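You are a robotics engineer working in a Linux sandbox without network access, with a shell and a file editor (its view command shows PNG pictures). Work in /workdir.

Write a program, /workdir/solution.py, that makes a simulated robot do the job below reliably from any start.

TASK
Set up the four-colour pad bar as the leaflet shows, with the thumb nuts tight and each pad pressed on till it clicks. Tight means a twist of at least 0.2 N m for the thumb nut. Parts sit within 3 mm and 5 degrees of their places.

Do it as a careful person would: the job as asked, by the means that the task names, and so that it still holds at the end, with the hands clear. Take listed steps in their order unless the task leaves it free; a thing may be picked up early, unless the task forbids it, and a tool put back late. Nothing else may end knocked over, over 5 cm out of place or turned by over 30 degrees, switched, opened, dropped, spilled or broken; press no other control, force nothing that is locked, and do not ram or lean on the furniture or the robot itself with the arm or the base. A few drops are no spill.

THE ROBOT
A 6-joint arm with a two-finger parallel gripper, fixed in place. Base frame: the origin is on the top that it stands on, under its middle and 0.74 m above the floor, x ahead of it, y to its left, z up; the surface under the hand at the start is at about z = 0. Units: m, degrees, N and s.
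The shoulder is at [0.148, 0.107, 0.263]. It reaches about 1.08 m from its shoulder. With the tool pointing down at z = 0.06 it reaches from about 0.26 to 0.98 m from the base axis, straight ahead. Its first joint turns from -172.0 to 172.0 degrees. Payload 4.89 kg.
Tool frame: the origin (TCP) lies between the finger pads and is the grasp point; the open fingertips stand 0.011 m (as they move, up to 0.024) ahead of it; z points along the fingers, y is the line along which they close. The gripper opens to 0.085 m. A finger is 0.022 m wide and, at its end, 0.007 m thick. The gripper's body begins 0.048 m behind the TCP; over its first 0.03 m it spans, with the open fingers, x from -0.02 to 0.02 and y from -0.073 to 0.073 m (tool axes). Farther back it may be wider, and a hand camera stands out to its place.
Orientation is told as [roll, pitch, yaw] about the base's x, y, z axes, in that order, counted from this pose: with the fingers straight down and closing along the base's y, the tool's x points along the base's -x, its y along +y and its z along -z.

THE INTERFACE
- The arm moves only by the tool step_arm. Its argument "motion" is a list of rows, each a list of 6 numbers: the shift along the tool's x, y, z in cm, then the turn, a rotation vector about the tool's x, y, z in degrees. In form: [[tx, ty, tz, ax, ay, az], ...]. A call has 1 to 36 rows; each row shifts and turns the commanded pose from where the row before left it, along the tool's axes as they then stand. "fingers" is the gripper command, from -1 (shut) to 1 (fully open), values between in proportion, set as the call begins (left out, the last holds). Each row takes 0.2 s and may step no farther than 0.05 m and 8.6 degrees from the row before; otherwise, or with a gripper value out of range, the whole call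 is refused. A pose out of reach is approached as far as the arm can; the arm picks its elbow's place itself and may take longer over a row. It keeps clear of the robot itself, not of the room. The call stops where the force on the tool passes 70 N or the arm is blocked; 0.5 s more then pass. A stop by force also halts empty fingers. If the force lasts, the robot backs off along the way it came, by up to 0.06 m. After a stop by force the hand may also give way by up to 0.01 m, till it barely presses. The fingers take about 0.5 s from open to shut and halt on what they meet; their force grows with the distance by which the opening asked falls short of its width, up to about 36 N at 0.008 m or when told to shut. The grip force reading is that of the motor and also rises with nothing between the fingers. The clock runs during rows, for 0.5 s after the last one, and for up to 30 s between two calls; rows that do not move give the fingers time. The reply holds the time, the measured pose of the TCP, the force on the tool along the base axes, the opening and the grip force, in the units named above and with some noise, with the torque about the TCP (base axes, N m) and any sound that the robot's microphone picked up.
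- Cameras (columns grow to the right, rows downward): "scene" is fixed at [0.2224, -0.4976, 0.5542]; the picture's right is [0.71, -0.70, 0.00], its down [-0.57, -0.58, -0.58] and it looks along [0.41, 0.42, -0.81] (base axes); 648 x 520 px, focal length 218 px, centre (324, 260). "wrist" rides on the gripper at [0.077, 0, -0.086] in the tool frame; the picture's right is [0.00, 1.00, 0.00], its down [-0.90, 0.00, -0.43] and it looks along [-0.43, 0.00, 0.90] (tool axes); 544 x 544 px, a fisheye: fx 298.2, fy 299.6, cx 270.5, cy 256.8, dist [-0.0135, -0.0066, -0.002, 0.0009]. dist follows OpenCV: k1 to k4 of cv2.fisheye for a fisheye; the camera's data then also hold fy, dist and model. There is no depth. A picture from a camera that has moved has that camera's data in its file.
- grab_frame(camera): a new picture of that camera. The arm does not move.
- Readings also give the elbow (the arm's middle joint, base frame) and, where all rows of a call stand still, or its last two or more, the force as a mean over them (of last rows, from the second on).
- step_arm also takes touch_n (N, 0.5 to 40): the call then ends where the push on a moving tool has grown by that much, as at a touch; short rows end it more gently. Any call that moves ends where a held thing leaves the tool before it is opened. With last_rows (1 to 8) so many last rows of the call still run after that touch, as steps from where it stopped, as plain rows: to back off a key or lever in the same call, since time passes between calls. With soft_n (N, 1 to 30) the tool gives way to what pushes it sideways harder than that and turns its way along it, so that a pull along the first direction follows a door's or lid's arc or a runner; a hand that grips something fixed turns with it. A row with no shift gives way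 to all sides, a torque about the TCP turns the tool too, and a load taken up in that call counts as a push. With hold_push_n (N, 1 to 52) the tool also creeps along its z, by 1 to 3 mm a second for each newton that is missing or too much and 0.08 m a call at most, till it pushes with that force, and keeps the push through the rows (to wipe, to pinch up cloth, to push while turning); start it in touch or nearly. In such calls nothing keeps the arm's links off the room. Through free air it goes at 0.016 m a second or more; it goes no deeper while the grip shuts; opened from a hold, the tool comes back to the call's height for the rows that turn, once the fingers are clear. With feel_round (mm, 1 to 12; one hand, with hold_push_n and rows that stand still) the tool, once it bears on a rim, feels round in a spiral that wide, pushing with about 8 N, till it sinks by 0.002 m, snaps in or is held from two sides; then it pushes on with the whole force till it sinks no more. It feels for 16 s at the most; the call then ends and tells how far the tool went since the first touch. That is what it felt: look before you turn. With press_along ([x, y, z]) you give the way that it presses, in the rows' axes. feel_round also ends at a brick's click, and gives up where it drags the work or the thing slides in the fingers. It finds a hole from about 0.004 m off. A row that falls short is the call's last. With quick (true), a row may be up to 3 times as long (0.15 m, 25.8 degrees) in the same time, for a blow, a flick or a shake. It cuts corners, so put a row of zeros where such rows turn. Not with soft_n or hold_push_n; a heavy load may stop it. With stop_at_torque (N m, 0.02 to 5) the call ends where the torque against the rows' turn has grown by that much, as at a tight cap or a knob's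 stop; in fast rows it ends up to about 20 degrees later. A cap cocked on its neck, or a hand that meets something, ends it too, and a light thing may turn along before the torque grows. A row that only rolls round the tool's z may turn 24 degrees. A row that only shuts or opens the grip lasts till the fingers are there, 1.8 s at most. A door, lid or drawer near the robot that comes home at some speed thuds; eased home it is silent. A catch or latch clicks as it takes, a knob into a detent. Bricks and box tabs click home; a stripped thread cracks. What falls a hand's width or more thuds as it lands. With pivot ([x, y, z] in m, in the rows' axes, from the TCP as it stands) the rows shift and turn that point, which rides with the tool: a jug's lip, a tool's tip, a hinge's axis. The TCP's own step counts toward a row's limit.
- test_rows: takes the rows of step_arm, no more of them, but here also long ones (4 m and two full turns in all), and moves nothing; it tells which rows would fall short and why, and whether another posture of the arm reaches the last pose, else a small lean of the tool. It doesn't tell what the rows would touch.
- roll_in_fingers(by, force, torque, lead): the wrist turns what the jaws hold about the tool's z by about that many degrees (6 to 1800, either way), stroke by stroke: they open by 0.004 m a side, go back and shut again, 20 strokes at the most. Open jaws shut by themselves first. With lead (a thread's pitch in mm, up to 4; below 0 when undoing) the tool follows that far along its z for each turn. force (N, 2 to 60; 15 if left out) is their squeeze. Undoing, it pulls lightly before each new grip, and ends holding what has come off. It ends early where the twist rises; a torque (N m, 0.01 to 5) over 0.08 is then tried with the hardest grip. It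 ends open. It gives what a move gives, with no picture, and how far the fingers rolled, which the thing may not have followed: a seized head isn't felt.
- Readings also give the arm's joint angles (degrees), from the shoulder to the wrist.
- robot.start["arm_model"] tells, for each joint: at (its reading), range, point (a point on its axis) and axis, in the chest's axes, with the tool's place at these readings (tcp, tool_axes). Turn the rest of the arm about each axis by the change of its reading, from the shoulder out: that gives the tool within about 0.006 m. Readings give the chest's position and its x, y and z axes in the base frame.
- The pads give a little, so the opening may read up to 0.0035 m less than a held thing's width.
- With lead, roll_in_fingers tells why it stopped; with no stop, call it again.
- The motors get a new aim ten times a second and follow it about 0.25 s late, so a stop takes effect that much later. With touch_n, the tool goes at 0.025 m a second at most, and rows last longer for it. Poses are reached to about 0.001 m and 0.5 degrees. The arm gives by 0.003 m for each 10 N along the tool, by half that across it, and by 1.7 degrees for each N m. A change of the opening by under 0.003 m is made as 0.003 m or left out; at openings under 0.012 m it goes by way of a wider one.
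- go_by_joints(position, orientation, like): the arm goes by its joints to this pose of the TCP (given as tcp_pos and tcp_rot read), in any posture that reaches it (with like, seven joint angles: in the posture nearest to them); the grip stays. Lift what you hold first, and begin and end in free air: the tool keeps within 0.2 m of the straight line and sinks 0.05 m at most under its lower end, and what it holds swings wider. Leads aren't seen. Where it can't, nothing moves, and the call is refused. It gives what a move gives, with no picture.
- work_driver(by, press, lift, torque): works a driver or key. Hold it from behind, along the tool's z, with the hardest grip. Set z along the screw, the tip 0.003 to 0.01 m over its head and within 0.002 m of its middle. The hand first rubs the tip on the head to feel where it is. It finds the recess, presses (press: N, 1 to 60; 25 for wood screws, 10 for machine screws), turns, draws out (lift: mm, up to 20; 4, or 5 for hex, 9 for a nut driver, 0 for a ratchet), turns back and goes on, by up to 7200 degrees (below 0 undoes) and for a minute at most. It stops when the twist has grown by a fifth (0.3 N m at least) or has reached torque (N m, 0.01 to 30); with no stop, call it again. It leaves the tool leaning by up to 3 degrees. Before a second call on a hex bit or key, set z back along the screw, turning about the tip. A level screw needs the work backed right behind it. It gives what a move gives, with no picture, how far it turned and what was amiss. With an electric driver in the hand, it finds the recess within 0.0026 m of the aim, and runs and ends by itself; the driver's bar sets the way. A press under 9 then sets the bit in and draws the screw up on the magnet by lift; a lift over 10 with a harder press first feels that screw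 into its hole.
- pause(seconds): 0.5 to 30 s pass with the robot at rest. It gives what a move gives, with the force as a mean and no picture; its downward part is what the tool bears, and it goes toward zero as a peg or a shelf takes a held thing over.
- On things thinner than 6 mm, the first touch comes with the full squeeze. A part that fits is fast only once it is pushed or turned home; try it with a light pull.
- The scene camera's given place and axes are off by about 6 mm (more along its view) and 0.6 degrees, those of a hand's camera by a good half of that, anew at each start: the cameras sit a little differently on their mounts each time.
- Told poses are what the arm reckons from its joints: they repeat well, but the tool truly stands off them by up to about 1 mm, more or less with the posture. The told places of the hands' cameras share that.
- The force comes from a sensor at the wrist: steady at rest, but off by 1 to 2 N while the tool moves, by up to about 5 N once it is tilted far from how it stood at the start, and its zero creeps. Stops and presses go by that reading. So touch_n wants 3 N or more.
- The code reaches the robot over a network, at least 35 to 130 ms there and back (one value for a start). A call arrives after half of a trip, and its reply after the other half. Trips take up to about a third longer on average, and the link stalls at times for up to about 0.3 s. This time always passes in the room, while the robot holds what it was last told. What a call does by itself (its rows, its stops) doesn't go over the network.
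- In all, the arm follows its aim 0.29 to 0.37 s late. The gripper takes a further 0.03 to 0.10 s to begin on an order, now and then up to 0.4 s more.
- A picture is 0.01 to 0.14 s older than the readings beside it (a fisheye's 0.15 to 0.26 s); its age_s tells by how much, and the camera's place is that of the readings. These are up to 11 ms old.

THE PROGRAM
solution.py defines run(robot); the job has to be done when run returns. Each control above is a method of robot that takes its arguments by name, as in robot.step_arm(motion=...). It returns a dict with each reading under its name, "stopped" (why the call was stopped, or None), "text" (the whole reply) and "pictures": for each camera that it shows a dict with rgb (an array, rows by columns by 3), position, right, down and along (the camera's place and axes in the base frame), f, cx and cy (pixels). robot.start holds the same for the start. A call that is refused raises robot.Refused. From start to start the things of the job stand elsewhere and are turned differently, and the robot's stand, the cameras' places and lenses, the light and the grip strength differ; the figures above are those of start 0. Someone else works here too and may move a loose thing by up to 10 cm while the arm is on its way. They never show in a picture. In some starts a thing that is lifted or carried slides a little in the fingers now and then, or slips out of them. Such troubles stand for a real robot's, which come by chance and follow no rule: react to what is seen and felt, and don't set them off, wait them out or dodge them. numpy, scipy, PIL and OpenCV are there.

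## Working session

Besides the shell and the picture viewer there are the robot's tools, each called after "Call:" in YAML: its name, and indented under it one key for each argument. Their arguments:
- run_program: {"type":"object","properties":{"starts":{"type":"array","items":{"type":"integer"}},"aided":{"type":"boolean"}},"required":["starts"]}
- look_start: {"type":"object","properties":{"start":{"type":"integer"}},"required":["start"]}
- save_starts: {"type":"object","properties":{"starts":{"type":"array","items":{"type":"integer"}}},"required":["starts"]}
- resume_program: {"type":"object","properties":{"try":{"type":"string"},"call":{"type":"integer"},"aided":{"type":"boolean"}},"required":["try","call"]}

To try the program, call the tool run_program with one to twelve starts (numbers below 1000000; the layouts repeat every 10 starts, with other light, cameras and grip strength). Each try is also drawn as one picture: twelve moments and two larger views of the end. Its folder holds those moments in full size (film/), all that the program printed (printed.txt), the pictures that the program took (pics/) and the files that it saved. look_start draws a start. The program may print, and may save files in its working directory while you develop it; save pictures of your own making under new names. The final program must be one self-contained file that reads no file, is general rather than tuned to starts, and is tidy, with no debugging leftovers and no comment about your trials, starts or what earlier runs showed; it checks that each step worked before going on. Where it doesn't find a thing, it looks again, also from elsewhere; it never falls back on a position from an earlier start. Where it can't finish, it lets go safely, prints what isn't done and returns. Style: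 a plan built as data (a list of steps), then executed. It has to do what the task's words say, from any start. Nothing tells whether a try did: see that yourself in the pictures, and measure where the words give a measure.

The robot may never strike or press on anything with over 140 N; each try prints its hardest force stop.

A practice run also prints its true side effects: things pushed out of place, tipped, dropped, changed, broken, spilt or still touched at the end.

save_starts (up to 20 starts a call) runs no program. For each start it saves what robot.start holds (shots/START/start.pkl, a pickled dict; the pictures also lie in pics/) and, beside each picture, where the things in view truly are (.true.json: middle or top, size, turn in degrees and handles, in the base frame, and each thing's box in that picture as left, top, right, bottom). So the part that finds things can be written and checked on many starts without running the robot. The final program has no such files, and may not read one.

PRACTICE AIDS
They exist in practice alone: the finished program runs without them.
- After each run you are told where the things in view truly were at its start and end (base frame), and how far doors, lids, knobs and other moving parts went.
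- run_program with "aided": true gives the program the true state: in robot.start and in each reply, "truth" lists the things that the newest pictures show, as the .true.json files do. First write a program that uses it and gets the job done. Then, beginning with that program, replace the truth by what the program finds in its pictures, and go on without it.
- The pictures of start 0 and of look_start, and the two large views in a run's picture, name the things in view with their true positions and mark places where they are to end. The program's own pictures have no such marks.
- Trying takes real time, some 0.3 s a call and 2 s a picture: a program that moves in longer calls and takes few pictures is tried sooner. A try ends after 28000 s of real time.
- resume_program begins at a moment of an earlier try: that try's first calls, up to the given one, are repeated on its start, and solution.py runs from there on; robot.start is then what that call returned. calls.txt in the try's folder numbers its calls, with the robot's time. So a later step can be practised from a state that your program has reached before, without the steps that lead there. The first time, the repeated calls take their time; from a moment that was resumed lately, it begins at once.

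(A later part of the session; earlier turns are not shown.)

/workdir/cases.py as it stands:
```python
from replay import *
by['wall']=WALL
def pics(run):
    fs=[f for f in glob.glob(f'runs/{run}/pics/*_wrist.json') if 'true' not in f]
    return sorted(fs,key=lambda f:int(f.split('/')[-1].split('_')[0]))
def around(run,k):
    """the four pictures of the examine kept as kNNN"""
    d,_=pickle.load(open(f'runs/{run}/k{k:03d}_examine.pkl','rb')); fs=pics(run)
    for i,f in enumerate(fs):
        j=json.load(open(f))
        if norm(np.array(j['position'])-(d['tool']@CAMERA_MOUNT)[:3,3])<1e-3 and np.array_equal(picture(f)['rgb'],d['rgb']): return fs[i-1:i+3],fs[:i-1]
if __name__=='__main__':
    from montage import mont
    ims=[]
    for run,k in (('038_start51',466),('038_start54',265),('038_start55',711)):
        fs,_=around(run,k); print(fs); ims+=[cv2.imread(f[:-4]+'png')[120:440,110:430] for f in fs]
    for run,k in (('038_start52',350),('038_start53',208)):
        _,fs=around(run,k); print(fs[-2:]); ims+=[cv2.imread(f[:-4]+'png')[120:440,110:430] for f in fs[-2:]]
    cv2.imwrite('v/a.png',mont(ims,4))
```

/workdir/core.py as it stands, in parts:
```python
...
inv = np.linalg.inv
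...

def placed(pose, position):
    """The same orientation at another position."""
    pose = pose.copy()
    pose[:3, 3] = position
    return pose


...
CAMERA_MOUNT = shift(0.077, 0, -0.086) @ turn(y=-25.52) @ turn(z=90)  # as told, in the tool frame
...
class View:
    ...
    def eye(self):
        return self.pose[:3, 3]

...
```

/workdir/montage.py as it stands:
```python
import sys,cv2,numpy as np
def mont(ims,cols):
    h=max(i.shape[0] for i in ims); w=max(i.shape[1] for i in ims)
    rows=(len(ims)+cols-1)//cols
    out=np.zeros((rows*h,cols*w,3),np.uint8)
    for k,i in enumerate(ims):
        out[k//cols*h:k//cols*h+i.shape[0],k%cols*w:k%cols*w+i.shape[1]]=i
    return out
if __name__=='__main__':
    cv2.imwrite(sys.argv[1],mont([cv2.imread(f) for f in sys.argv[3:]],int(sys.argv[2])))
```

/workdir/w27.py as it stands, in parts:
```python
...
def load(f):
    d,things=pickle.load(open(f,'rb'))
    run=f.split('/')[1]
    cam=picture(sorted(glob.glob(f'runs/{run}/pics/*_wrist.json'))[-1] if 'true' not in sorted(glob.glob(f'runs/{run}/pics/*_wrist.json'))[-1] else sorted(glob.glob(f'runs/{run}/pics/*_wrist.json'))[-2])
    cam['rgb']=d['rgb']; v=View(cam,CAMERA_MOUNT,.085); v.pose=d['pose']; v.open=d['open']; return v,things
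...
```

Call:
run_program:
  starts: [100,101,102,103,104,105,106,107,108,109,110,111]

```text
start 100: the program ran to its end; ended at 1374 s after 506 calls; force stops 0; side effects: none; picture: runs/040_start100/film.png
truly, at the start (base frame, m): spacer block middle [0.359, -0.168, 0.004], turned -139.0 degrees; pad holder middle [0.586, -0.753, 0.009], turned -54.0 degrees; spacer block middle [0.19, -0.323, 0.01], turned -162.0 degrees; pad holder middle [0.698, -0.443, 0.009], turned -148.0 degrees; spacer block middle [0.212, -0.19, 0.006], turned -68.0 degrees; pad holder middle [0.725, -0.794, 0.009], turned 158.0 degrees; spacer block middle [0.292, -0.256, 0.008], turned 138.0 degrees; pad holder middle [0.698, -0.642, 0.009], turned 94.0 degrees; thumb nut middle [0.363, -0.535, 0.007], turned -11.0 degrees; silicone pad middle [0.472, -0.325, 0.02], turned 4.0 degrees; thumb nut middle [0.522, -0.386, 0.007], turned 141.0 degrees; silicone pad middle [0.311, -0.625, 0.022], turned -145.0 degrees; thumb nut middle [0.418, -0.607, 0.007], turned 137.0 degrees; silicone pad middle [0.247, -0.544, 0.026], turned -43.0 degrees; thumb nut middle [0.436, -0.551, 0.007], turned 36.0 degrees; silicone pad middle [0.571, -0.578, 0.024], turned 42.0 degrees
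truly, at the end (base frame, m): spacer block middle [0.341, -0.333, 0.028], turned -45.0 degrees; pad holder middle [0.457, -0.45, 0.045], turned -45.0 degrees; spacer block middle [0.399, -0.392, 0.034], turned -45.0 degrees; pad holder middle [0.341, -0.334, 0.041], turned -45.0 degrees; spacer block middle [0.457, -0.45, 0.03], turned -45.0 degrees; pad holder middle [0.515, -0.507, 0.049], turned -45.0 degrees; spacer block middle [0.515, -0.508, 0.032], turned -45.0 degrees; pad holder middle [0.399, -0.392, 0.053], turned -45.0 degrees; thumb nut middle [0.318, -0.356, 0.048], turned -90.0 degrees; silicone pad middle [0.358, -0.318, 0.07], turned 156.0 degrees; thumb nut middle [0.434, -0.472, 0.052], turned 88.0 degrees; silicone pad middle [0.415, -0.375, 0.076], turned 170.0 degrees; thumb nut middle [0.376, -0.414, 0.06], turned 54.0 degrees; silicone pad middle [0.473, -0.433, 0.072], turned -92.0 degrees; thumb nut middle [0.492, -0.53, 0.056], turned -3.0 degrees; silicone pad middle [0.532, -0.491, 0.074], turned -48.0 degrees
The pad bar is set up: every nut is tight and every pad has clicked.

start 101: the program ran to its end; ended at 1355 s after 528 calls; force stops 0; side effects: none; picture: runs/040_start101/film.png
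truly, at the start (base frame, m): spacer block middle [0.364, -0.13, 0.004], turned 71.0 degrees; pad holder middle [0.897, -0.19, 0.009], turned 60.0 degrees; spacer block middle [0.421, -0.283, 0.01], turned -50.0 degrees; pad holder middle [1.028, -0.227, 0.009], turned 0.0 degrees; spacer block middle [0.229, -0.023, 0.006], turned -25.0 degrees; pad holder middle [0.618, -0.192, 0.009], turned 87.0 degrees; spacer block middle [0.229, -0.25, 0.008], turned -4.0 degrees; pad holder middle [0.94, -0.019, 0.009], turned 144.0 degrees; thumb nut middle [0.55, -0.296, 0.007], turned -87.0 degrees; silicone pad middle [0.736, -0.296, 0.02], turned -75.0 degrees; thumb nut middle [0.748, -0.198, 0.007], turned 59.0 degrees; silicone pad middle [0.807, -0.051, 0.022], turned -104.0 degrees; thumb nut middle [0.64, -0.349, 0.007], turned -86.0 degrees; silicone pad middle [0.617, -0.274, 0.026], turned -44.0 degrees; thumb nut middle [0.63, -0.02, 0.007], turned 16.0 degrees; silicone pad middle [0.418, 0.003, 0.024], turned -151.0 degrees
truly, at the end (base frame, m): spacer block middle [0.477, -0.094, 0.028], turned -1.0 degrees; pad holder middle [0.559, -0.095, 0.053], turned 0.0 degrees; spacer block middle [0.56, -0.095, 0.034], turned 0.0 degrees; pad holder middle [0.724, -0.094, 0.049], turned 0.0 degrees; spacer block middle [0.642, -0.095, 0.03], turned 0.0 degrees; pad holder middle [0.642, -0.095, 0.045], turned 0.0 degrees; spacer block middle [0.723, -0.095, 0.032], turned 0.0 degrees; pad holder middle [0.478, -0.095, 0.041], turned 0.0 degrees; thumb nut middle [0.559, -0.127, 0.06], turned -158.0 degrees; silicone pad middle [0.478, -0.071, 0.07], turned -145.0 degrees; thumb nut middle [0.477, -0.127, 0.048], turned -28.0 degrees; silicone pad middle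 [0.559, -0.071, 0.076], turned 170.0 degrees; thumb nut middle [0.641, -0.127, 0.052], turned -160.0 degrees; silicone pad middle [0.642, -0.071, 0.072], turned -87.0 degrees; thumb nut middle [0.723, -0.127, 0.056], turned -16.0 degrees; silicone pad middle [0.724, -0.071, 0.074], turned 165.0 degrees
The pad bar is set up: every nut is tight and every pad has clicked.

start 102: the program ran to its end; ended at 1588 s after 631 calls; force stops 0; side effects: none; picture: runs/040_start102/film.png
truly, at the start (base frame, m): spacer block middle [0.284, -0.164, 0.004], turned -82.0 degrees; pad holder middle [0.76, -0.189, 0.009], turned 179.0 degrees; spacer block middle [0.462, -0.255, 0.01], turned -52.0 degrees; pad holder middle [0.861, -0.008, 0.009], turned -179.0 degrees; spacer block middle [0.272, -0.028, 0.006], turned 3.0 degrees; pad holder middle [0.654, -0.168, 0.009], turned 39.0 degrees; spacer block middle [0.331, -0.28, 0.008], turned 21.0 degrees; pad holder middle [0.996, -0.112, 0.009], turned -82.0 degrees; thumb nut middle [0.398, 0.112, 0.007], turned -20.0 degrees; silicone pad middle [0.841, -0.132, 0.02], turned 132.0 degrees; thumb nut middle [0.319, 0.069, 0.007], turned -91.0 degrees; silicone pad middle [0.459, -0.157, 0.022], turned 166.0 degrees; thumb nut middle [0.393, 0.031, 0.007], turned -155.0 degrees; silicone pad middle [0.354, -0.034, 0.026], turned 157.0 degrees; thumb nut middle [0.973, -0.28, 0.007], turned 105.0 degrees; silicone pad middle [0.619, -0.285, 0.024], turned 44.0 degrees
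truly, at the end (base frame, m): spacer block middle [0.478, -0.045, 0.028], turned 0.0 degrees; pad holder middle [0.477, -0.045, 0.041], turned 0.0 degrees; spacer block middle [0.559, -0.044, 0.034], turned 0.0 degrees; pad holder middle [0.559, -0.044, 0.053], turned 0.0 degrees; spacer block middle [0.641, -0.044, 0.03], turned 0.0 degrees; pad holder middle [0.641, -0.044, 0.045], turned 0.0 degrees; spacer block middle [0.723, -0.045, 0.032], turned 0.0 degrees; pad holder middle [0.723, -0.044, 0.049], turned 0.0 degrees; thumb nut middle [0.559, -0.077, 0.06], turned -138.0 degrees; silicone pad middle [0.477, -0.021, 0.07], turned -163.0 degrees; thumb nut middle [0.641, -0.077, 0.052], turned 146.0 degrees; silicone pad middle [0.559, -0.02, 0.076], turned 123.0 degrees; thumb nut middle [0.477, -0.077, 0.048], turned 116.0 degrees; silicone pad middle [0.641, -0.021, 0.072], turned 98.0 degrees; thumb nut middle [0.723, -0.077, 0.056], turned 15.0 degrees; silicone pad middle [0.723, -0.021, 0.074], turned -3.0 degrees
The pad bar is set up: every nut is tight and every pad has clicked.

start 103: the program ran to its end; ended at 1517 s after 906 calls; force stops 0; side effects: none; picture: runs/040_start103/film.png
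truly, at the start (base frame, m): spacer block middle [0.259, -0.196, 0.004], turned 14.0 degrees; pad holder middle [0.455, -0.703, 0.009], turned -151.0 degrees; spacer block middle [-0.04, -0.258, 0.01], turned -50.0 degrees; pad holder middle [0.631, -0.781, 0.009], turned 119.0 degrees; spacer block middle [0.136, -0.421, 0.006], turned -79.0 degrees; pad holder middle [0.593, -0.61, 0.009], turned 21.0 degrees; spacer block middle [0.132, -0.566, 0.008], turned -151.0 degrees; pad holder middle [0.367, -0.597, 0.009], turned 6.0 degrees; thumb nut middle [0.196, -0.271, 0.007], turned -72.0 degrees; silicone pad middle [0.206, -0.511, 0.02], turned -76.0 degrees; thumb nut middle [0.276, -0.666, 0.007], turned -6.0 degrees; silicone pad middle [0.383, -0.739, 0.022], turned 150.0 degrees; thumb nut middle [0.307, -0.709, 0.007], turned -4.0 degrees; silicone pad middle [0.387, -0.339, 0.026], turned -167.0 degrees; thumb nut middle [0.006, -0.388, 0.007], turned 117.0 degrees; silicone pad middle [0.408, -0.824, 0.024], turned 26.0 degrees
truly, at the end (base frame, m): spacer block middle [0.271, -0.333, 0.028], turned -45.0 degrees; pad holder middle [0.27, -0.333, 0.041], turned -45.0 degrees; spacer block middle [0.329, -0.391, 0.034], turned -45.0 degrees; pad holder middle [0.445, -0.507, 0.049], turned -45.0 degrees; spacer block middle [0.387, -0.449, 0.03], turned -45.0 degrees; pad holder middle [0.386, -0.45, 0.045], turned -45.0 degrees; spacer block middle [0.444, -0.507, 0.032], turned -45.0 degrees; pad holder middle [0.329, -0.392, 0.053], turned -45.0 degrees; thumb nut middle [0.363, -0.472, 0.052], turned -156.0 degrees; silicone pad middle [0.287, -0.317, 0.07], turned 61.0 degrees; thumb nut middle [0.247, -0.356, 0.048], turned -78.0 degrees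; silicone pad middle [0.345, -0.375, 0.076], turned 87.0 degrees; thumb nut middle [0.305, -0.414, 0.06], turned -77.0 degrees; silicone pad middle [0.403, -0.433, 0.072], turned -155.0 degrees; thumb nut middle [0.421, -0.53, 0.056], turned 30.0 degrees; silicone pad middle [0.462, -0.491, 0.074], turned -32.0 degrees
The pad bar is set up: every nut is tight and every pad has clicked.

start 104: the program ran to its end; ended at 1422 s after 521 calls; force stops 0; side effects: none; picture: runs/040_start104/film.png
truly, at the start (base frame, m): spacer block middle [0.555, 0.021, 0.004], turned -33.0 degrees; pad holder middle [0.673, -0.341, 0.009], turned 100.0 degrees; spacer block middle [0.22, -0.303, 0.01], turned 44.0 degrees; pad holder middle [0.844, -0.334, 0.009], turned 74.0 degrees; spacer block middle [0.384, -0.107, 0.006], turned 3.0 degrees; pad holder middle [1.061, -0.197, 0.009], turned -32.0 degrees; spacer block middle [0.474, -0.253, 0.008], turned -159.0 degrees; pad holder middle [0.833, -0.023, 0.009], turned 112.0 degrees; thumb nut middle [0.388, -0.212, 0.007], turned 156.0 degrees; silicone pad middle [0.836, -0.225, 0.02], turned -153.0 degrees; thumb nut middle [0.453, 0.049, 0.007], turned -34.0 degrees; silicone pad middle [0.945, -0.287, 0.022], turned -157.0 degrees; thumb nut middle [0.564, -0.268, 0.007], turned -79.0 degrees; silicone pad middle [0.269, -0.129, 0.026], turned 1.0 degrees; thumb nut middle [0.431, -0.001, 0.007], turned -81.0 degrees; silicone pad middle [0.627, -0.211, 0.024], turned -92.0 degrees
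truly, at the end (base frame, m): spacer block middle [0.477, -0.094, 0.028], turned 0.0 degrees; pad holder middle [0.477, -0.094, 0.041], turned 0.0 degrees; spacer block middle [0.559, -0.094, 0.034], turned 0.0 degrees; pad holder middle [0.641, -0.095, 0.045], turned 0.0 degrees; spacer block middle [0.641, -0.094, 0.03], turned 0.0 degrees; pad holder middle [0.724, -0.094, 0.049], turned 0.0 degrees; spacer block middle [0.723, -0.094, 0.032], turned 0.0 degrees; pad holder middle [0.559, -0.095, 0.053], turned 0.0 degrees; thumb nut middle [0.559, -0.127, 0.06], turned 98.0 degrees; silicone pad middle [0.477, -0.071, 0.07], turned -178.0 degrees; thumb nut middle [0.723, -0.127, 0.056], turned -140.0 degrees; silicone pad middle [0.559, -0.071, 0.076], turned 129.0 degrees; thumb nut middle [0.477, -0.127, 0.048], turned -162.0 degrees; silicone pad middle [0.642, -0.071, 0.072], turned -51.0 degrees; thumb nut middle [0.641, -0.127, 0.052], turned -138.0 degrees; silicone pad middle [0.724, -0.071, 0.074], turned -151.0 degrees
The pad bar is set up: every nut is tight and every pad has clicked.

start 105: the program ran to its end; ended at 1346 s after 501 calls; force stops 0; side effects: none; picture: runs/040_start105/film.png
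truly, at the start (base frame, m): spacer block middle [0.089, 0.347, 0.004], turned 114.0 degrees; pad holder middle [0.222, 0.652, 0.009], turned -95.0 degrees; spacer block middle [0.329, 0.453, 0.01], turned -146.0 degrees; pad holder middle [0.164, 0.945, 0.009], turned 143.0 degrees; spacer block middle [0.072, 0.251, 0.006], turned 58.0 degrees; pad holder middle [0.041, 0.841, 0.009], turned -127.0 degrees; spacer block middle [0.239, 0.28, 0.008], turned -9.0 degrees; pad holder middle [0.286, 0.875, 0.009], turned 106.0 degrees; thumb nut middle [0.009, 0.478, 0.007], turned 120.0 degrees; silicone pad middle [0.201, 0.556, 0.02], turned -81.0 degrees; thumb nut middle [0.016, 0.644, 0.007], turned 144.0 degrees; silicone pad middle [0.182, 0.763, 0.022], turned -98.0 degrees; thumb nut middle [0.243, 0.719, 0.007], turned 133.0 degrees; silicone pad middle [0.201, 0.422, 0.026], turned 14.0 degrees; thumb nut middle [0.296, 0.557, 0.007], turned -44.0 degrees; silicone pad middle [0.336, 0.726, 0.024], turned 173.0 degrees
truly, at the end (base frame, m): spacer block middle [0.095, 0.477, 0.028], turned 90.0 degrees; pad holder middle [0.095, 0.477, 0.041], turned 90.0 degrees; spacer block middle [0.094, 0.559, 0.034], turned 90.0 degrees; pad holder middle [0.095, 0.723, 0.049], turned 90.0 degrees; spacer block middle [0.095, 0.641, 0.03], turned 90.0 degrees; pad holder middle [0.095, 0.559, 0.053], turned 90.0 degrees; spacer block middle [0.095, 0.723, 0.032], turned 90.0 degrees; pad holder middle [0.094, 0.641, 0.045], turned 90.0 degrees; thumb nut middle [0.127, 0.723, 0.056], turned 74.0 degrees; silicone pad middle [0.072, 0.477, 0.07], turned 25.0 degrees; thumb nut middle [0.127, 0.641, 0.052], turned 112.0 degrees; silicone pad middle [0.072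, 0.559, 0.076], turned -104.0 degrees; thumb nut middle [0.127, 0.477, 0.048], turned 42.0 degrees; silicone pad middle [0.071, 0.641, 0.072], turned -33.0 degrees; thumb nut middle [0.127, 0.559, 0.06], turned -126.0 degrees; silicone pad middle [0.072, 0.724, 0.074], turned 105.0 degrees
The pad bar is set up: every nut is tight and every pad has clicked.

start 106: the program ran to its end; ended at 1530 s after 610 calls; force stops 0; side effects: none; picture: runs/040_start106/film.png
truly, at the start (base frame, m): spacer block middle [0.267, -0.267, 0.004], turned -156.0 degrees; pad holder middle [0.642, -0.303, 0.009], turned -1.0 degrees; spacer block middle [0.449, -0.232, 0.01], turned -121.0 degrees; pad holder middle [0.991, -0.212, 0.009], turned -93.0 degrees; spacer block middle [0.355, 0.091, 0.006], turned 19.0 degrees; pad holder middle [0.844, -0.229, 0.009], turned -89.0 degrees; spacer block middle [0.309, -0.138, 0.008], turned -25.0 degrees; pad holder middle [0.935, -0.001, 0.009], turned -77.0 degrees; thumb nut middle [0.546, -0.176, 0.007], turned -125.0 degrees; silicone pad middle [0.563, -0.263, 0.02], turned 18.0 degrees; thumb nut middle [0.483, -0.326, 0.007], turned -27.0 degrees; silicone pad middle [0.735, -0.326, 0.022], turned 79.0 degrees; thumb nut middle [0.364, -0.25, 0.007], turned 173.0 degrees; silicone pad middle [0.398, -0.326, 0.026], turned -4.0 degrees; thumb nut middle [0.661, -0.208, 0.007], turned 174.0 degrees; silicone pad middle [0.745, -0.194, 0.024], turned -82.0 degrees
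truly, at the end (base frame, m): spacer block middle [0.477, -0.094, 0.028], turned 0.0 degrees; pad holder middle [0.641, -0.095, 0.045], turned 0.0 degrees; spacer block middle [0.558, -0.094, 0.034], turned 0.0 degrees; pad holder middle [0.723, -0.094, 0.049], turned 0.0 degrees; spacer block middle [0.641, -0.094, 0.03], turned 0.0 degrees; pad holder middle [0.476, -0.094, 0.041], turned 0.0 degrees; spacer block middle [0.722, -0.094, 0.032], turned 0.0 degrees; pad holder middle [0.559, -0.094, 0.053], turned 0.0 degrees; thumb nut middle [0.723, -0.127, 0.056], turned 31.0 degrees; silicone pad middle [0.476, -0.071, 0.07], turned -86.0 degrees; thumb nut middle [0.559, -0.127, 0.06], turned -95.0 degrees; silicone pad middle [0.559, -0.071, 0.076], turned 30.0 degrees; thumb nut middle [0.641, -0.127, 0.052], turned 108.0 degrees; silicone pad middle [0.641, -0.071, 0.072], turned -28.0 degrees; thumb nut middle [0.477, -0.127, 0.048], turned 91.0 degrees; silicone pad middle [0.722, -0.071, 0.074], turned -115.0 degrees
The pad bar is set up: every nut is tight and every pad has clicked.

start 107: the program ran to its end; ended at 1488 s after 549 calls; force stops 0; side effects: none; picture: runs/040_start107/film.png
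truly, at the start (base frame, m): spacer block middle [0.358, 0.051, 0.004], turned 40.0 degrees; pad holder middle [0.893, -0.282, 0.009], turned -6.0 degrees; spacer block middle [0.391, -0.282, 0.01], turned -140.0 degrees; pad holder middle [1.004, -0.273, 0.009], turned -154.0 degrees; spacer block middle [0.267, -0.038, 0.006], turned -176.0 degrees; pad holder middle [0.793, -0.234, 0.009], turned -79.0 degrees; spacer block middle [0.251, -0.306, 0.008], turned 99.0 degrees; pad holder middle [0.937, -0.037, 0.009], turned 58.0 degrees; thumb nut middle [0.661, -0.195, 0.007], turned -1.0 degrees; silicone pad middle [0.57, 0.002, 0.02], turned 34.0 degrees; thumb nut middle [0.401, -0.074, 0.007], turned 66.0 degrees; silicone pad middle [0.516, -0.276, 0.022], turned 22.0 degrees; thumb nut middle [0.353, -0.177, 0.007], turned 137.0 degrees; silicone pad middle [0.47, -0.187, 0.026], turned 29.0 degrees; thumb nut middle [0.676, -0.243, 0.007], turned -27.0 degrees; silicone pad middle [0.809, -0.013, 0.024], turned -69.0 degrees
truly, at the end (base frame, m): spacer block middle [0.477, -0.095, 0.028], turned 0.0 degrees; pad holder middle [0.559, -0.095, 0.053], turned 0.0 degrees; spacer block middle [0.559, -0.095, 0.034], turned 0.0 degrees; pad holder middle [0.723, -0.094, 0.049], turned 0.0 degrees; spacer block middle [0.641, -0.094, 0.03], turned 0.0 degrees; pad holder middle [0.477, -0.094, 0.041], turned 0.0 degrees; spacer block middle [0.724, -0.095, 0.032], turned 0.0 degrees; pad holder middle [0.641, -0.095, 0.045], turned 0.0 degrees; thumb nut middle [0.477, -0.127, 0.048], turned -74.0 degrees; silicone pad middle [0.477, -0.071, 0.07], turned 121.0 degrees; thumb nut middle [0.723, -0.127, 0.056], turned -44.0 degrees; silicone pad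 middle [0.559, -0.071, 0.076], turned -23.0 degrees; thumb nut middle [0.641, -0.127, 0.052], turned 76.0 degrees; silicone pad middle [0.641, -0.071, 0.072], turned -5.0 degrees; thumb nut middle [0.559, -0.127, 0.06], turned -90.0 degrees; silicone pad middle [0.723, -0.07, 0.074], turned -165.0 degrees
The pad bar is set up: every nut is tight and every pad has clicked.

start 108: the program ran to its end; ended at 1324 s after 480 calls; force stops 0; side effects: none; picture: runs/040_start108/film.png
truly, at the start (base frame, m): spacer block middle [0.608, -0.651, 0.004], turned -47.0 degrees; pad holder middle [0.253, -0.133, 0.009], turned 124.0 degrees; spacer block middle [0.642, -0.429, 0.01], turned 59.0 degrees; pad holder middle [0.489, -0.288, 0.009], turned -133.0 degrees; spacer block middle [0.477, -0.502, 0.006], turned -146.0 degrees; pad holder middle [0.132, -0.433, 0.009], turned -149.0 degrees; spacer block middle [0.666, -0.743, 0.008], turned -38.0 degrees; pad holder middle [0.391, -0.202, 0.009], turned -28.0 degrees; thumb nut middle [0.252, -0.517, 0.007], turned -136.0 degrees; silicone pad middle [0.327, -0.314, 0.02], turned 142.0 degrees; thumb nut middle [0.465, -0.35, 0.007], turned -84.0 degrees; silicone pad middle [0.292, -0.617, 0.022], turned 154.0 degrees; thumb nut middle [0.169, -0.313, 0.007], turned -50.0 degrees; silicone pad middle [0.526, -0.427, 0.026], turned -170.0 degrees; thumb nut middle [0.35, -0.701, 0.007], turned -61.0 degrees; silicone pad middle [0.424, -0.392, 0.024], turned -132.0 degrees
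truly, at the end (base frame, m): spacer block middle [0.436, -0.586, 0.028], turned 135.0 degrees; pad holder middle [0.263, -0.412, 0.049], turned 135.0 degrees; spacer block middle [0.379, -0.527, 0.034], turned 135.0 degrees; pad holder middle [0.437, -0.586, 0.041], turned 135.0 degrees; spacer block middle [0.321, -0.47, 0.03], turned 135.0 degrees; pad holder middle [0.379, -0.528, 0.053], turned 135.0 degrees; spacer block middle [0.262, -0.412, 0.032], turned 135.0 degrees; pad holder middle [0.321, -0.47, 0.045], turned 135.0 degrees; thumb nut middle [0.286, -0.389, 0.056], turned -169.0 degrees; silicone pad middle [0.42, -0.603, 0.07], turned -46.0 degrees; thumb nut middle [0.344, -0.447, 0.052], turned -152.0 degrees; silicone pad middle [0.362, -0.545, 0.076], turned 96.0 degrees; thumb nut middle [0.402, -0.505, 0.06], turned -111.0 degrees; silicone pad middle [0.304, -0.486, 0.072], turned 112.0 degrees; thumb nut middle [0.46, -0.563, 0.048], turned -137.0 degrees; silicone pad middle [0.246, -0.428, 0.074], turned 156.0 degrees
The pad bar is set up: every nut is tight and every pad has clicked.

start 109: the program ran to its end; ended at 1411 s after 531 calls; force stops 0; side effects: none; picture: runs/040_start109/film.png
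truly, at the start (base frame, m): spacer block middle [0.323, -0.117, 0.004], turned -14.0 degrees; pad holder middle [0.801, -0.672, 0.009], turned 28.0 degrees; spacer block middle [0.225, -0.365, 0.01], turned -58.0 degrees; pad holder middle [0.658, -0.689, 0.009], turned 124.0 degrees; spacer block middle [0.408, -0.038, 0.006], turned 92.0 degrees; pad holder middle [0.761, -0.516, 0.009], turned -170.0 degrees; spacer block middle [0.182, -0.262, 0.008], turned 139.0 degrees; pad holder middle [0.613, -0.578, 0.009], turned 115.0 degrees; thumb nut middle [0.524, -0.608, 0.007], turned 141.0 degrees; silicone pad middle [0.556, -0.677, 0.02], turned -59.0 degrees; thumb nut middle [0.362, -0.327, 0.007], turned -59.0 degrees; silicone pad middle [0.642, -0.372, 0.022], turned 107.0 degrees; thumb nut middle [0.41, -0.576, 0.007], turned -156.0 degrees; silicone pad middle [0.353, -0.423, 0.026], turned 150.0 degrees; thumb nut middle [0.328, -0.554, 0.007], turned -139.0 degrees; silicone pad middle [0.468, -0.523, 0.024], turned -102.0 degrees
truly, at the end (base frame, m): spacer block middle [0.412, -0.263, 0.028], turned -45.0 degrees; pad holder middle [0.586, -0.437, 0.049], turned -45.0 degrees; spacer block middle [0.47, -0.321, 0.034], turned -45.0 degrees; pad holder middle [0.528, -0.379, 0.045], turned -45.0 degrees; spacer block middle [0.528, -0.379, 0.03], turned -45.0 degrees; pad holder middle [0.412, -0.263, 0.041], turned -45.0 degrees; spacer block middle [0.586, -0.436, 0.032], turned -45.0 degrees; pad holder middle [0.47, -0.321, 0.053], turned -45.0 degrees; thumb nut middle [0.447, -0.344, 0.06], turned 43.0 degrees; silicone pad middle [0.429, -0.247, 0.07], turned 134.0 degrees; thumb nut middle [0.563, -0.46, 0.056], turned 109.0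 degrees; silicone pad middle [0.487, -0.304, 0.076], turned 103.0 degrees; thumb nut middle [0.389, -0.286, 0.048], turned 116.0 degrees; silicone pad middle [0.545, -0.363, 0.072], turned 89.0 degrees; thumb nut middle [0.505, -0.402, 0.052], turned 156.0 degrees; silicone pad middle [0.602, -0.42, 0.074], turned -172.0 degrees
The pad bar is set up: every nut is tight and every pad has clicked.

start 110: the program ran to its end; ended at 1440 s after 566 calls; force stops 0; side effects: none; picture: runs/040_start110/film.png
truly, at the start (base frame, m): spacer block middle [0.359, -0.168, 0.004], turned -139.0 degrees; pad holder middle [0.586, -0.753, 0.009], turned -54.0 degrees; spacer block middle [0.19, -0.323, 0.01], turned -162.0 degrees; pad holder middle [0.698, -0.443, 0.009], turned -148.0 degrees; spacer block middle [0.212, -0.19, 0.006], turned -68.0 degrees; pad holder middle [0.725, -0.794, 0.009], turned 158.0 degrees; spacer block middle [0.292, -0.256, 0.008], turned 138.0 degrees; pad holder middle [0.698, -0.642, 0.009], turned 94.0 degrees; thumb nut middle [0.363, -0.535, 0.007], turned -11.0 degrees; silicone pad middle [0.472, -0.325, 0.02], turned 4.0 degrees; thumb nut middle [0.522, -0.386, 0.007], turned 141.0 degrees; silicone pad middle [0.311, -0.625, 0.022], turned -145.0 degrees; thumb nut middle [0.418, -0.607, 0.007], turned 137.0 degrees; silicone pad middle [0.247, -0.544, 0.026], turned -43.0 degrees; thumb nut middle [0.436, -0.551, 0.007], turned 36.0 degrees; silicone pad middle [0.571, -0.578, 0.024], turned 42.0 degrees
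truly, at the end (base frame, m): spacer block middle [0.341, -0.334, 0.028], turned -45.0 degrees; pad holder middle [0.457, -0.45, 0.045], turned -45.0 degrees; spacer block middle [0.399, -0.391, 0.034], turned -45.0 degrees; pad holder middle [0.341, -0.334, 0.041], turned -45.0 degrees; spacer block middle [0.457, -0.45, 0.03], turned -45.0 degrees; pad holder middle [0.515, -0.508, 0.049], turned -45.0 degrees; spacer block middle [0.515, -0.508, 0.032], turned -45.0 degrees; pad holder middle [0.399, -0.392, 0.053], turned -45.0 degrees; thumb nut middle [0.318, -0.356, 0.048], turned -93.0 degrees; silicone pad middle [0.358, -0.317, 0.07], turned -89.0 degrees; thumb nut middle [0.434, -0.472, 0.052], turned 87.0 degrees; silicone pad middle [0.416, -0.375, 0.076], turned 160.0 degrees; thumb nut middle [0.376, -0.414, 0.06], turned 51.0 degrees; silicone pad middle [0.474, -0.433, 0.072], turned -96.0 degrees; thumb nut middle [0.492, -0.53, 0.056], turned -4.0 degrees; silicone pad middle [0.532, -0.491, 0.074], turned -46.0 degrees
The pad bar is set up: every nut is tight and every pad has clicked.

start 111: the program ran to its end; ended at 1527 s after 560 calls; force stops 0; side effects: none; picture: runs/040_start111/film.png
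truly, at the start (base frame, m): spacer block middle [0.364, -0.13, 0.004], turned 71.0 degrees; pad holder middle [0.897, -0.19, 0.009], turned 60.0 degrees; spacer block middle [0.421, -0.283, 0.01], turned -50.0 degrees; pad holder middle [1.028, -0.227, 0.009], turned 0.0 degrees; spacer block middle [0.229, -0.023, 0.006], turned -25.0 degrees; pad holder middle [0.618, -0.192, 0.009], turned 87.0 degrees; spacer block middle [0.229, -0.25, 0.008], turned -4.0 degrees; pad holder middle [0.94, -0.019, 0.009], turned 144.0 degrees; thumb nut middle [0.55, -0.296, 0.007], turned -87.0 degrees; silicone pad middle [0.736, -0.296, 0.02], turned -75.0 degrees; thumb nut middle [0.748, -0.198, 0.007], turned 59.0 degrees; silicone pad middle [0.807, -0.051, 0.022], turned -104.0 degrees; thumb nut middle [0.64, -0.349, 0.007], turned -86.0 degrees; silicone pad middle [0.617, -0.274, 0.026], turned -44.0 degrees; thumb nut middle [0.63, -0.02, 0.007], turned 16.0 degrees; silicone pad middle [0.418, 0.003, 0.024], turned -151.0 degrees
truly, at the end (base frame, m): spacer block middle [0.478, -0.095, 0.028], turned 0.0 degrees; pad holder middle [0.56, -0.094, 0.053], turned 0.0 degrees; spacer block middle [0.56, -0.095, 0.034], turned 0.0 degrees; pad holder middle [0.723, -0.094, 0.049], turned 0.0 degrees; spacer block middle [0.641, -0.094, 0.03], turned 0.0 degrees; pad holder middle [0.641, -0.094, 0.045], turned 0.0 degrees; spacer block middle [0.723, -0.094, 0.032], turned 0.0 degrees; pad holder middle [0.477, -0.094, 0.041], turned 0.0 degrees; thumb nut middle [0.559, -0.127, 0.06], turned -162.0 degrees; silicone pad middle [0.478, -0.07, 0.07], turned 29.0 degrees; thumb nut middle [0.477, -0.127, 0.048], turned -23.0 degrees; silicone pad middle [0.56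, -0.07, 0.076], turned 158.0 degrees; thumb nut middle [0.641, -0.127, 0.052], turned -150.0 degrees; silicone pad middle [0.641, -0.07, 0.072], turned -103.0 degrees; thumb nut middle [0.723, -0.127, 0.056], turned -12.0 degrees; silicone pad middle [0.723, -0.071, 0.074], turned 166.0 degrees
The pad bar is set up: every nut is tight and every pad has clicked.
```

```bash
cd /workdir; export OMP_NUM_THREADS=1 OPENBLAS_NUM_THREADS=1; ls runs/040_start102 | head; cat runs/040_start102/printed.txt; cut -d' ' -f4- runs/040_start103/calls.txt | sort | uniq -c; cat > w39.py <<'E'
from cases import *
import sys
from montage import mont
ims=[]
for run in sorted(glob.glob(f'runs/{sys.argv[1]}_start*')):
    run=run.split('/')[1]; fs=pics(run); z=[]
    for f in fs:
        j=json.load(open(f)); P=np.eye(4); P[:3,:3]=np.array([j['right'],j['down'],j['along']]).T; P[:3,3]=j['position']; z.append((P@inv(CAMERA_MOUNT))[:3,3])
    z=np.array(z); hits=[i for i in range(21,len(z)-1) if abs(z[i,2]-.25)<.003 and abs(z[i+1,2]-.25)<.003 and abs(z[i-1,2]-.25)>.003]
    print(run,len(fs),[(fs[i].split('/')[-1][:-11],z[i-3:i,2].round(3).tolist()) for i in hits])
    for i in hits:
        for f in fs[i-3:i+1]:
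            im=cv2.resize(cv2.imread(f[:-4]+'png'),(240,240)); cv2.putText(im,run[-3:]+' '+f.split('/')[-1][:-11],(5,18),0,.6,(0,0,255),2); ims.append(im)
if ims: cv2.imwrite('v/a.png',mont(ims,8))
cv2.imwrite('v/b.png',mont([cv2.resize(cv2.imread(sorted(glob.glob(r+'/film/*.png'))[-1]),(400,320)) for r in sorted(glob.glob(f'runs/{sys.argv[1]}_start*'))],4))
E
cp core_keep.py /tmp/ 2>/dev/null; cat src/[a-y]_*.py > core.py; python w39.py 040; cmp solution.py sol_040.py
```

```text
calls.txt
film
film.png
pics
printed.txt
solution.py
The pad bar is set up: every nut is tight and every pad has clicked.
    117 grab_frame
     12 roll_in_fingers
    257 step_arm
    520 test_rows
040_start100 121 []
040_start101 130 []
040_start102 150 [('111', [0.068, 0.024, 0.203]), ('583', [0.155, 0.102, 0.203])]
040_start103 118 []
040_start104 123 []
040_start105 118 []
040_start106 148 [('259', [0.11, 0.103, 0.203]), ('288', [0.16, 0.159, 0.16])]
040_start107 131 [('281', [0.076, 0.024, 0.202])]
040_start108 115 []
040_start109 132 [('107', [0.09, 0.079, 0.203])]
040_start110 139 [('209', [0.098, 0.077, 0.203])]
040_start111 135 [('205', [0.077, 0.024, 0.203]), ('474', [0.112, 0.033, 0.203])]
```

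View /workdir/v/b.png

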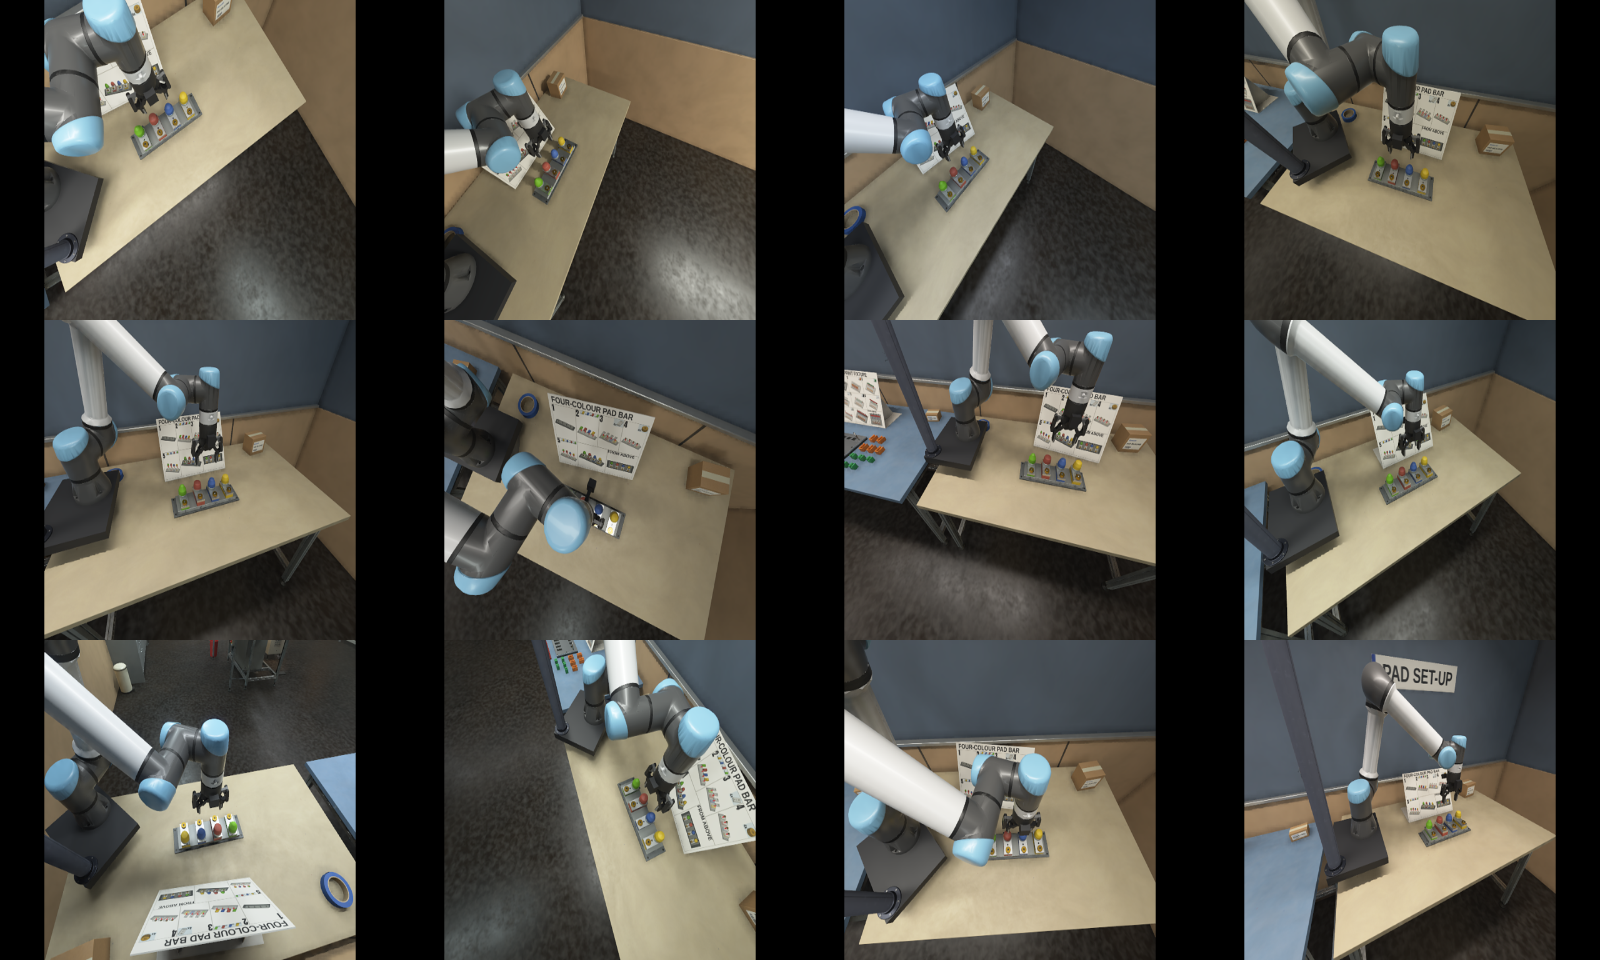

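View /workdir/v/a.png

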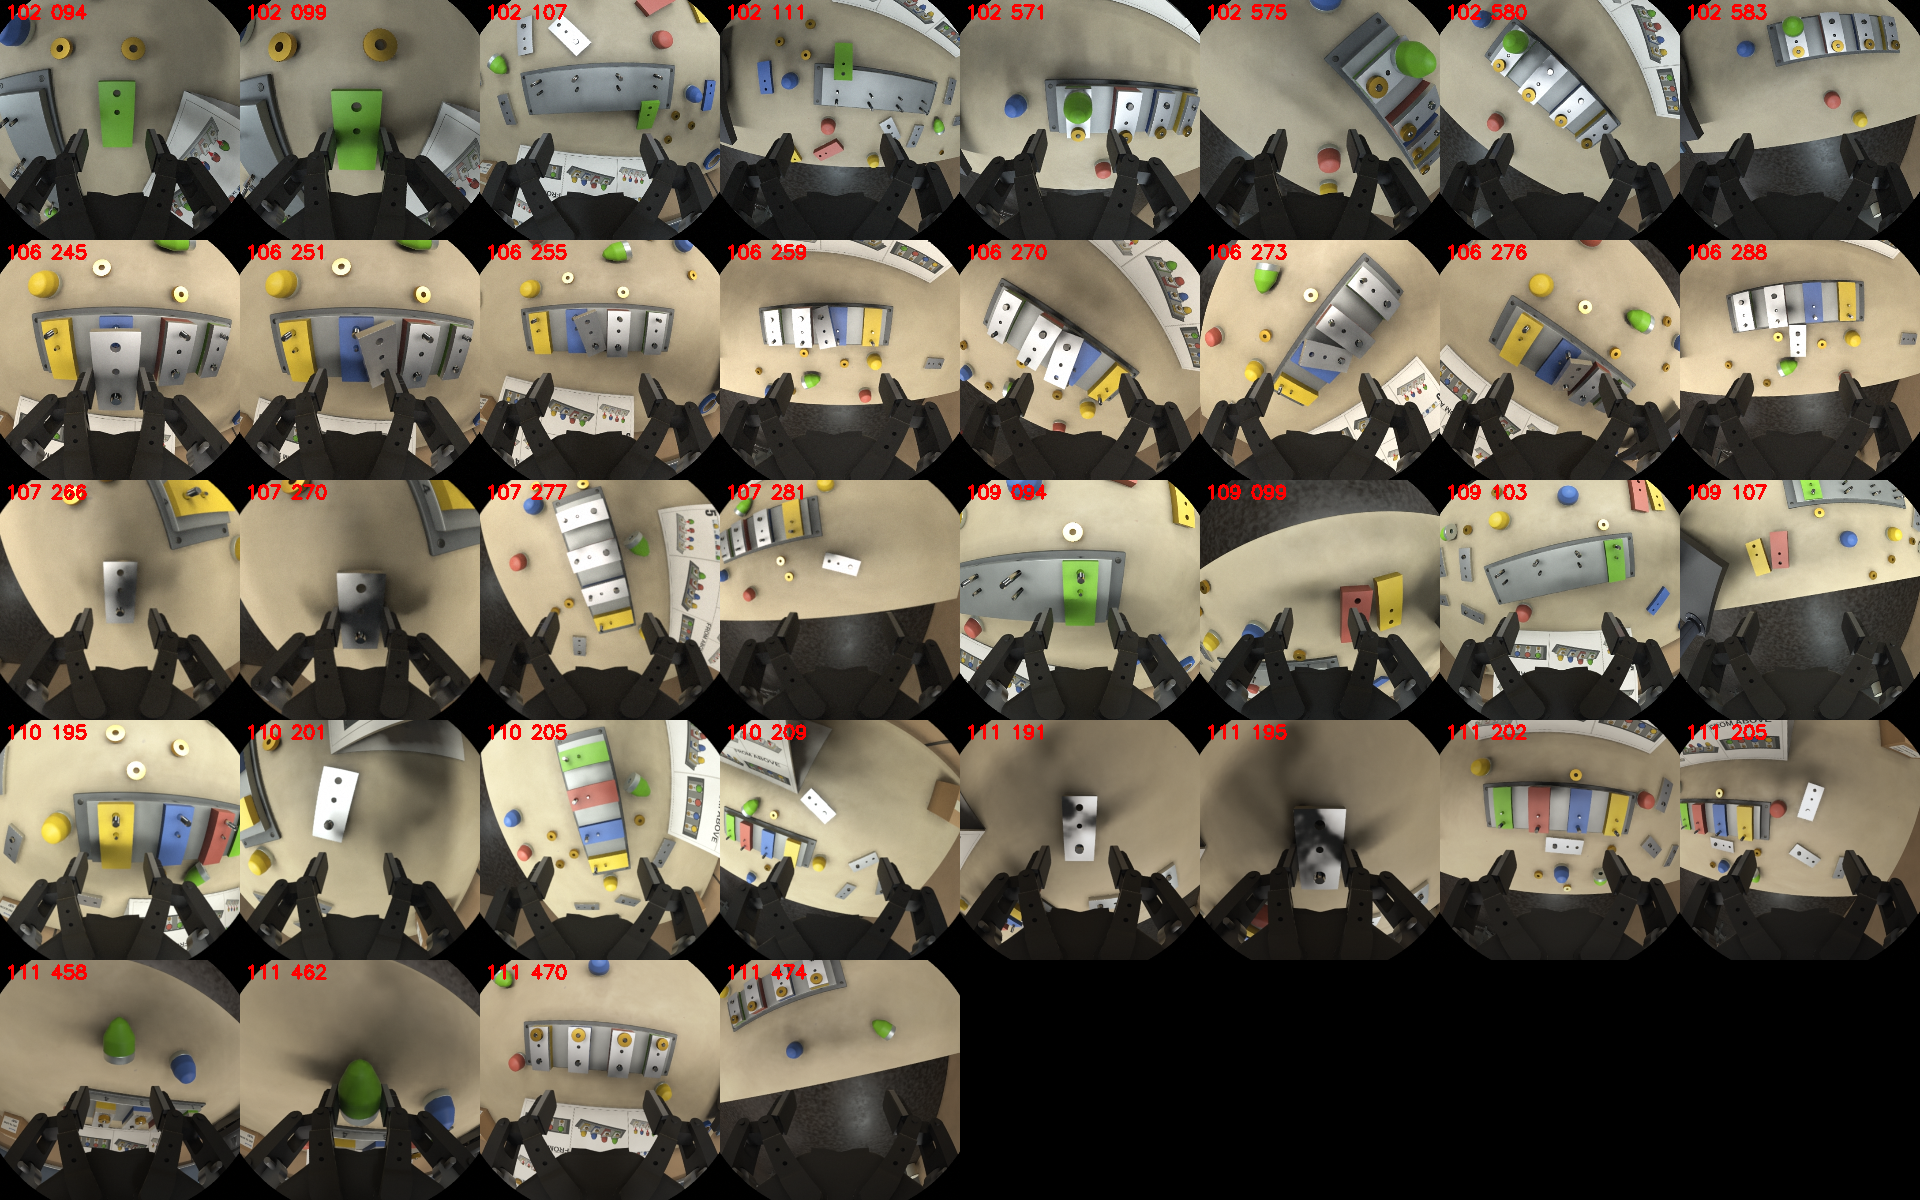

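```bash
cd /workdir; cat > lint.py <<'E'
import ast,re,collections
src=open('solution.py').read(); tree=ast.parse(src)
loads=collections.Counter(n.id for n in ast.walk(tree) if isinstance(n,ast.Name) and isinstance(n.ctx,ast.Load))
attrs=collections.Counter(n.attr for n in ast.walk(tree) if isinstance(n,ast.Attribute) and isinstance(n.ctx,ast.Load))
for n in tree.body:
    if isinstance(n,(ast.Import,ast.ImportFrom)): [print('import',a.name) for a in n.names if not loads[a.asname or a.name]]
    if isinstance(n,(ast.FunctionDef,ast.ClassDef)) and not loads[n.name]: print('unused',n.name)
    if isinstance(n,ast.Assign): [print('const',t.id) for x in n.targets for t in ast.walk(x) if isinstance(t,ast.Name) and not loads[t.id]]
    if isinstance(n,ast.ClassDef): [print('method',f.name) for f in n.body if isinstance(f,ast.FunctionDef) and not attrs[f.name] and f.name!='__init__']
for f in ast.walk(tree):
    if isinstance(f,ast.FunctionDef):
        l={n.id for n in ast.walk(f) if isinstance(n,ast.Name) and isinstance(n.ctx,ast.Load)}
        s={n.id for n in ast.walk(f) if isinstance(n,ast.Name) and isinstance(n.ctx,ast.Store)}|{a.arg for a in f.args.args}
        if s-l-{'_','self'}: print(f.name,s-l-{'_','self'})
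print(re.findall(r'.*(?:open\(|truth|trial|start \d|earlier|pickle|import os).*',src))
E
python lint.py; grep -n -B1 -A1 "^$" solution.py >/dev/null; awk 'NF==0{b++; if(b>2) print "blank run at", NR; next}{b=0}' solution.py; sed -n '/^# -* the plan/,$p' solution.py; grep -n "except Setback" -A3 solution.py
```

```text
unused run
colour_votes {'tally'}
[]
# ---------------------------------------------------------------- the plan

def holder_top(colour):
    return SPACER_HEIGHT[colour] + HOLDER_HEIGHT


PLAN = [
    *(Step(SPACERS[c], c, None, shift(), holder_top(c) + STUD_OVER_HOLDER, 0, None) for c in COLOURS),
    *(Step(HOLDER, c, None, shift(z=SPACER_HEIGHT[c]), HOLDER_HEIGHT + STUD_OVER_HOLDER, 0, None) for c in COLOURS),
    *(Step(NUT, c, None, shift(STUD_X, 0, holder_top(c)), STUD_OVER_HOLDER, THREAD_START, Fitter.tighten)
      for c in COLOURS),
    *(Step(PADS[c], c, HOLDER, shift(PEG_X, 0, HOLDER_HEIGHT), PEG_HEIGHT, PAD_CATCH, Fitter.press_home)
      for c in COLOURS),
]
ATTEMPTS = 8


def persist(action, recover):
    """Tries an action, recovering after each setback; gives the last setback if it never works."""
    for number in range(ATTEMPTS):
        try:
            if number:
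                recover()
            action()
            return None
        except Exception as setback:  # a refused call or an unreadable picture counts as one, too
            last = setback
    return last


def execute(plan, fitter):
    """Carries out the steps in their order; gives those that are not done and the reason."""
    for number, step in enumerate(plan):
        setback = persist(lambda: fitter.carry_out(step), fitter.free_hand)
        if setback:
            return plan[number:], setback
    return [], None


def run(robot):
    arm = Arm(robot)
    bench = Bench(arm)
    fitter = Fitter(arm, bench)
    setback = persist(bench.survey, fitter.back_off)
    undone, setback = (PLAN, setback) if setback else execute(PLAN, fitter)
    if persist(fitter.free_hand, fitter.back_off):
        fitter.let_go()
    if undone:
        names = ", ".join(f"the {step.shape.kind} of the {step.colour} station" for step in undone)
        print(f"Stopped, because {setback}. Not done: {names}.")
    else:
        print("The pad bar is set up: every nut is tight and every pad has clicked.")
1719:        except Setback:
1720-            if handler.holds(step.shape):  # otherwise it may have dropped into place, which a look will tell
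1721-                raise
1722-        bench.fitted[step.shape, step.colour] = handler.release()
```

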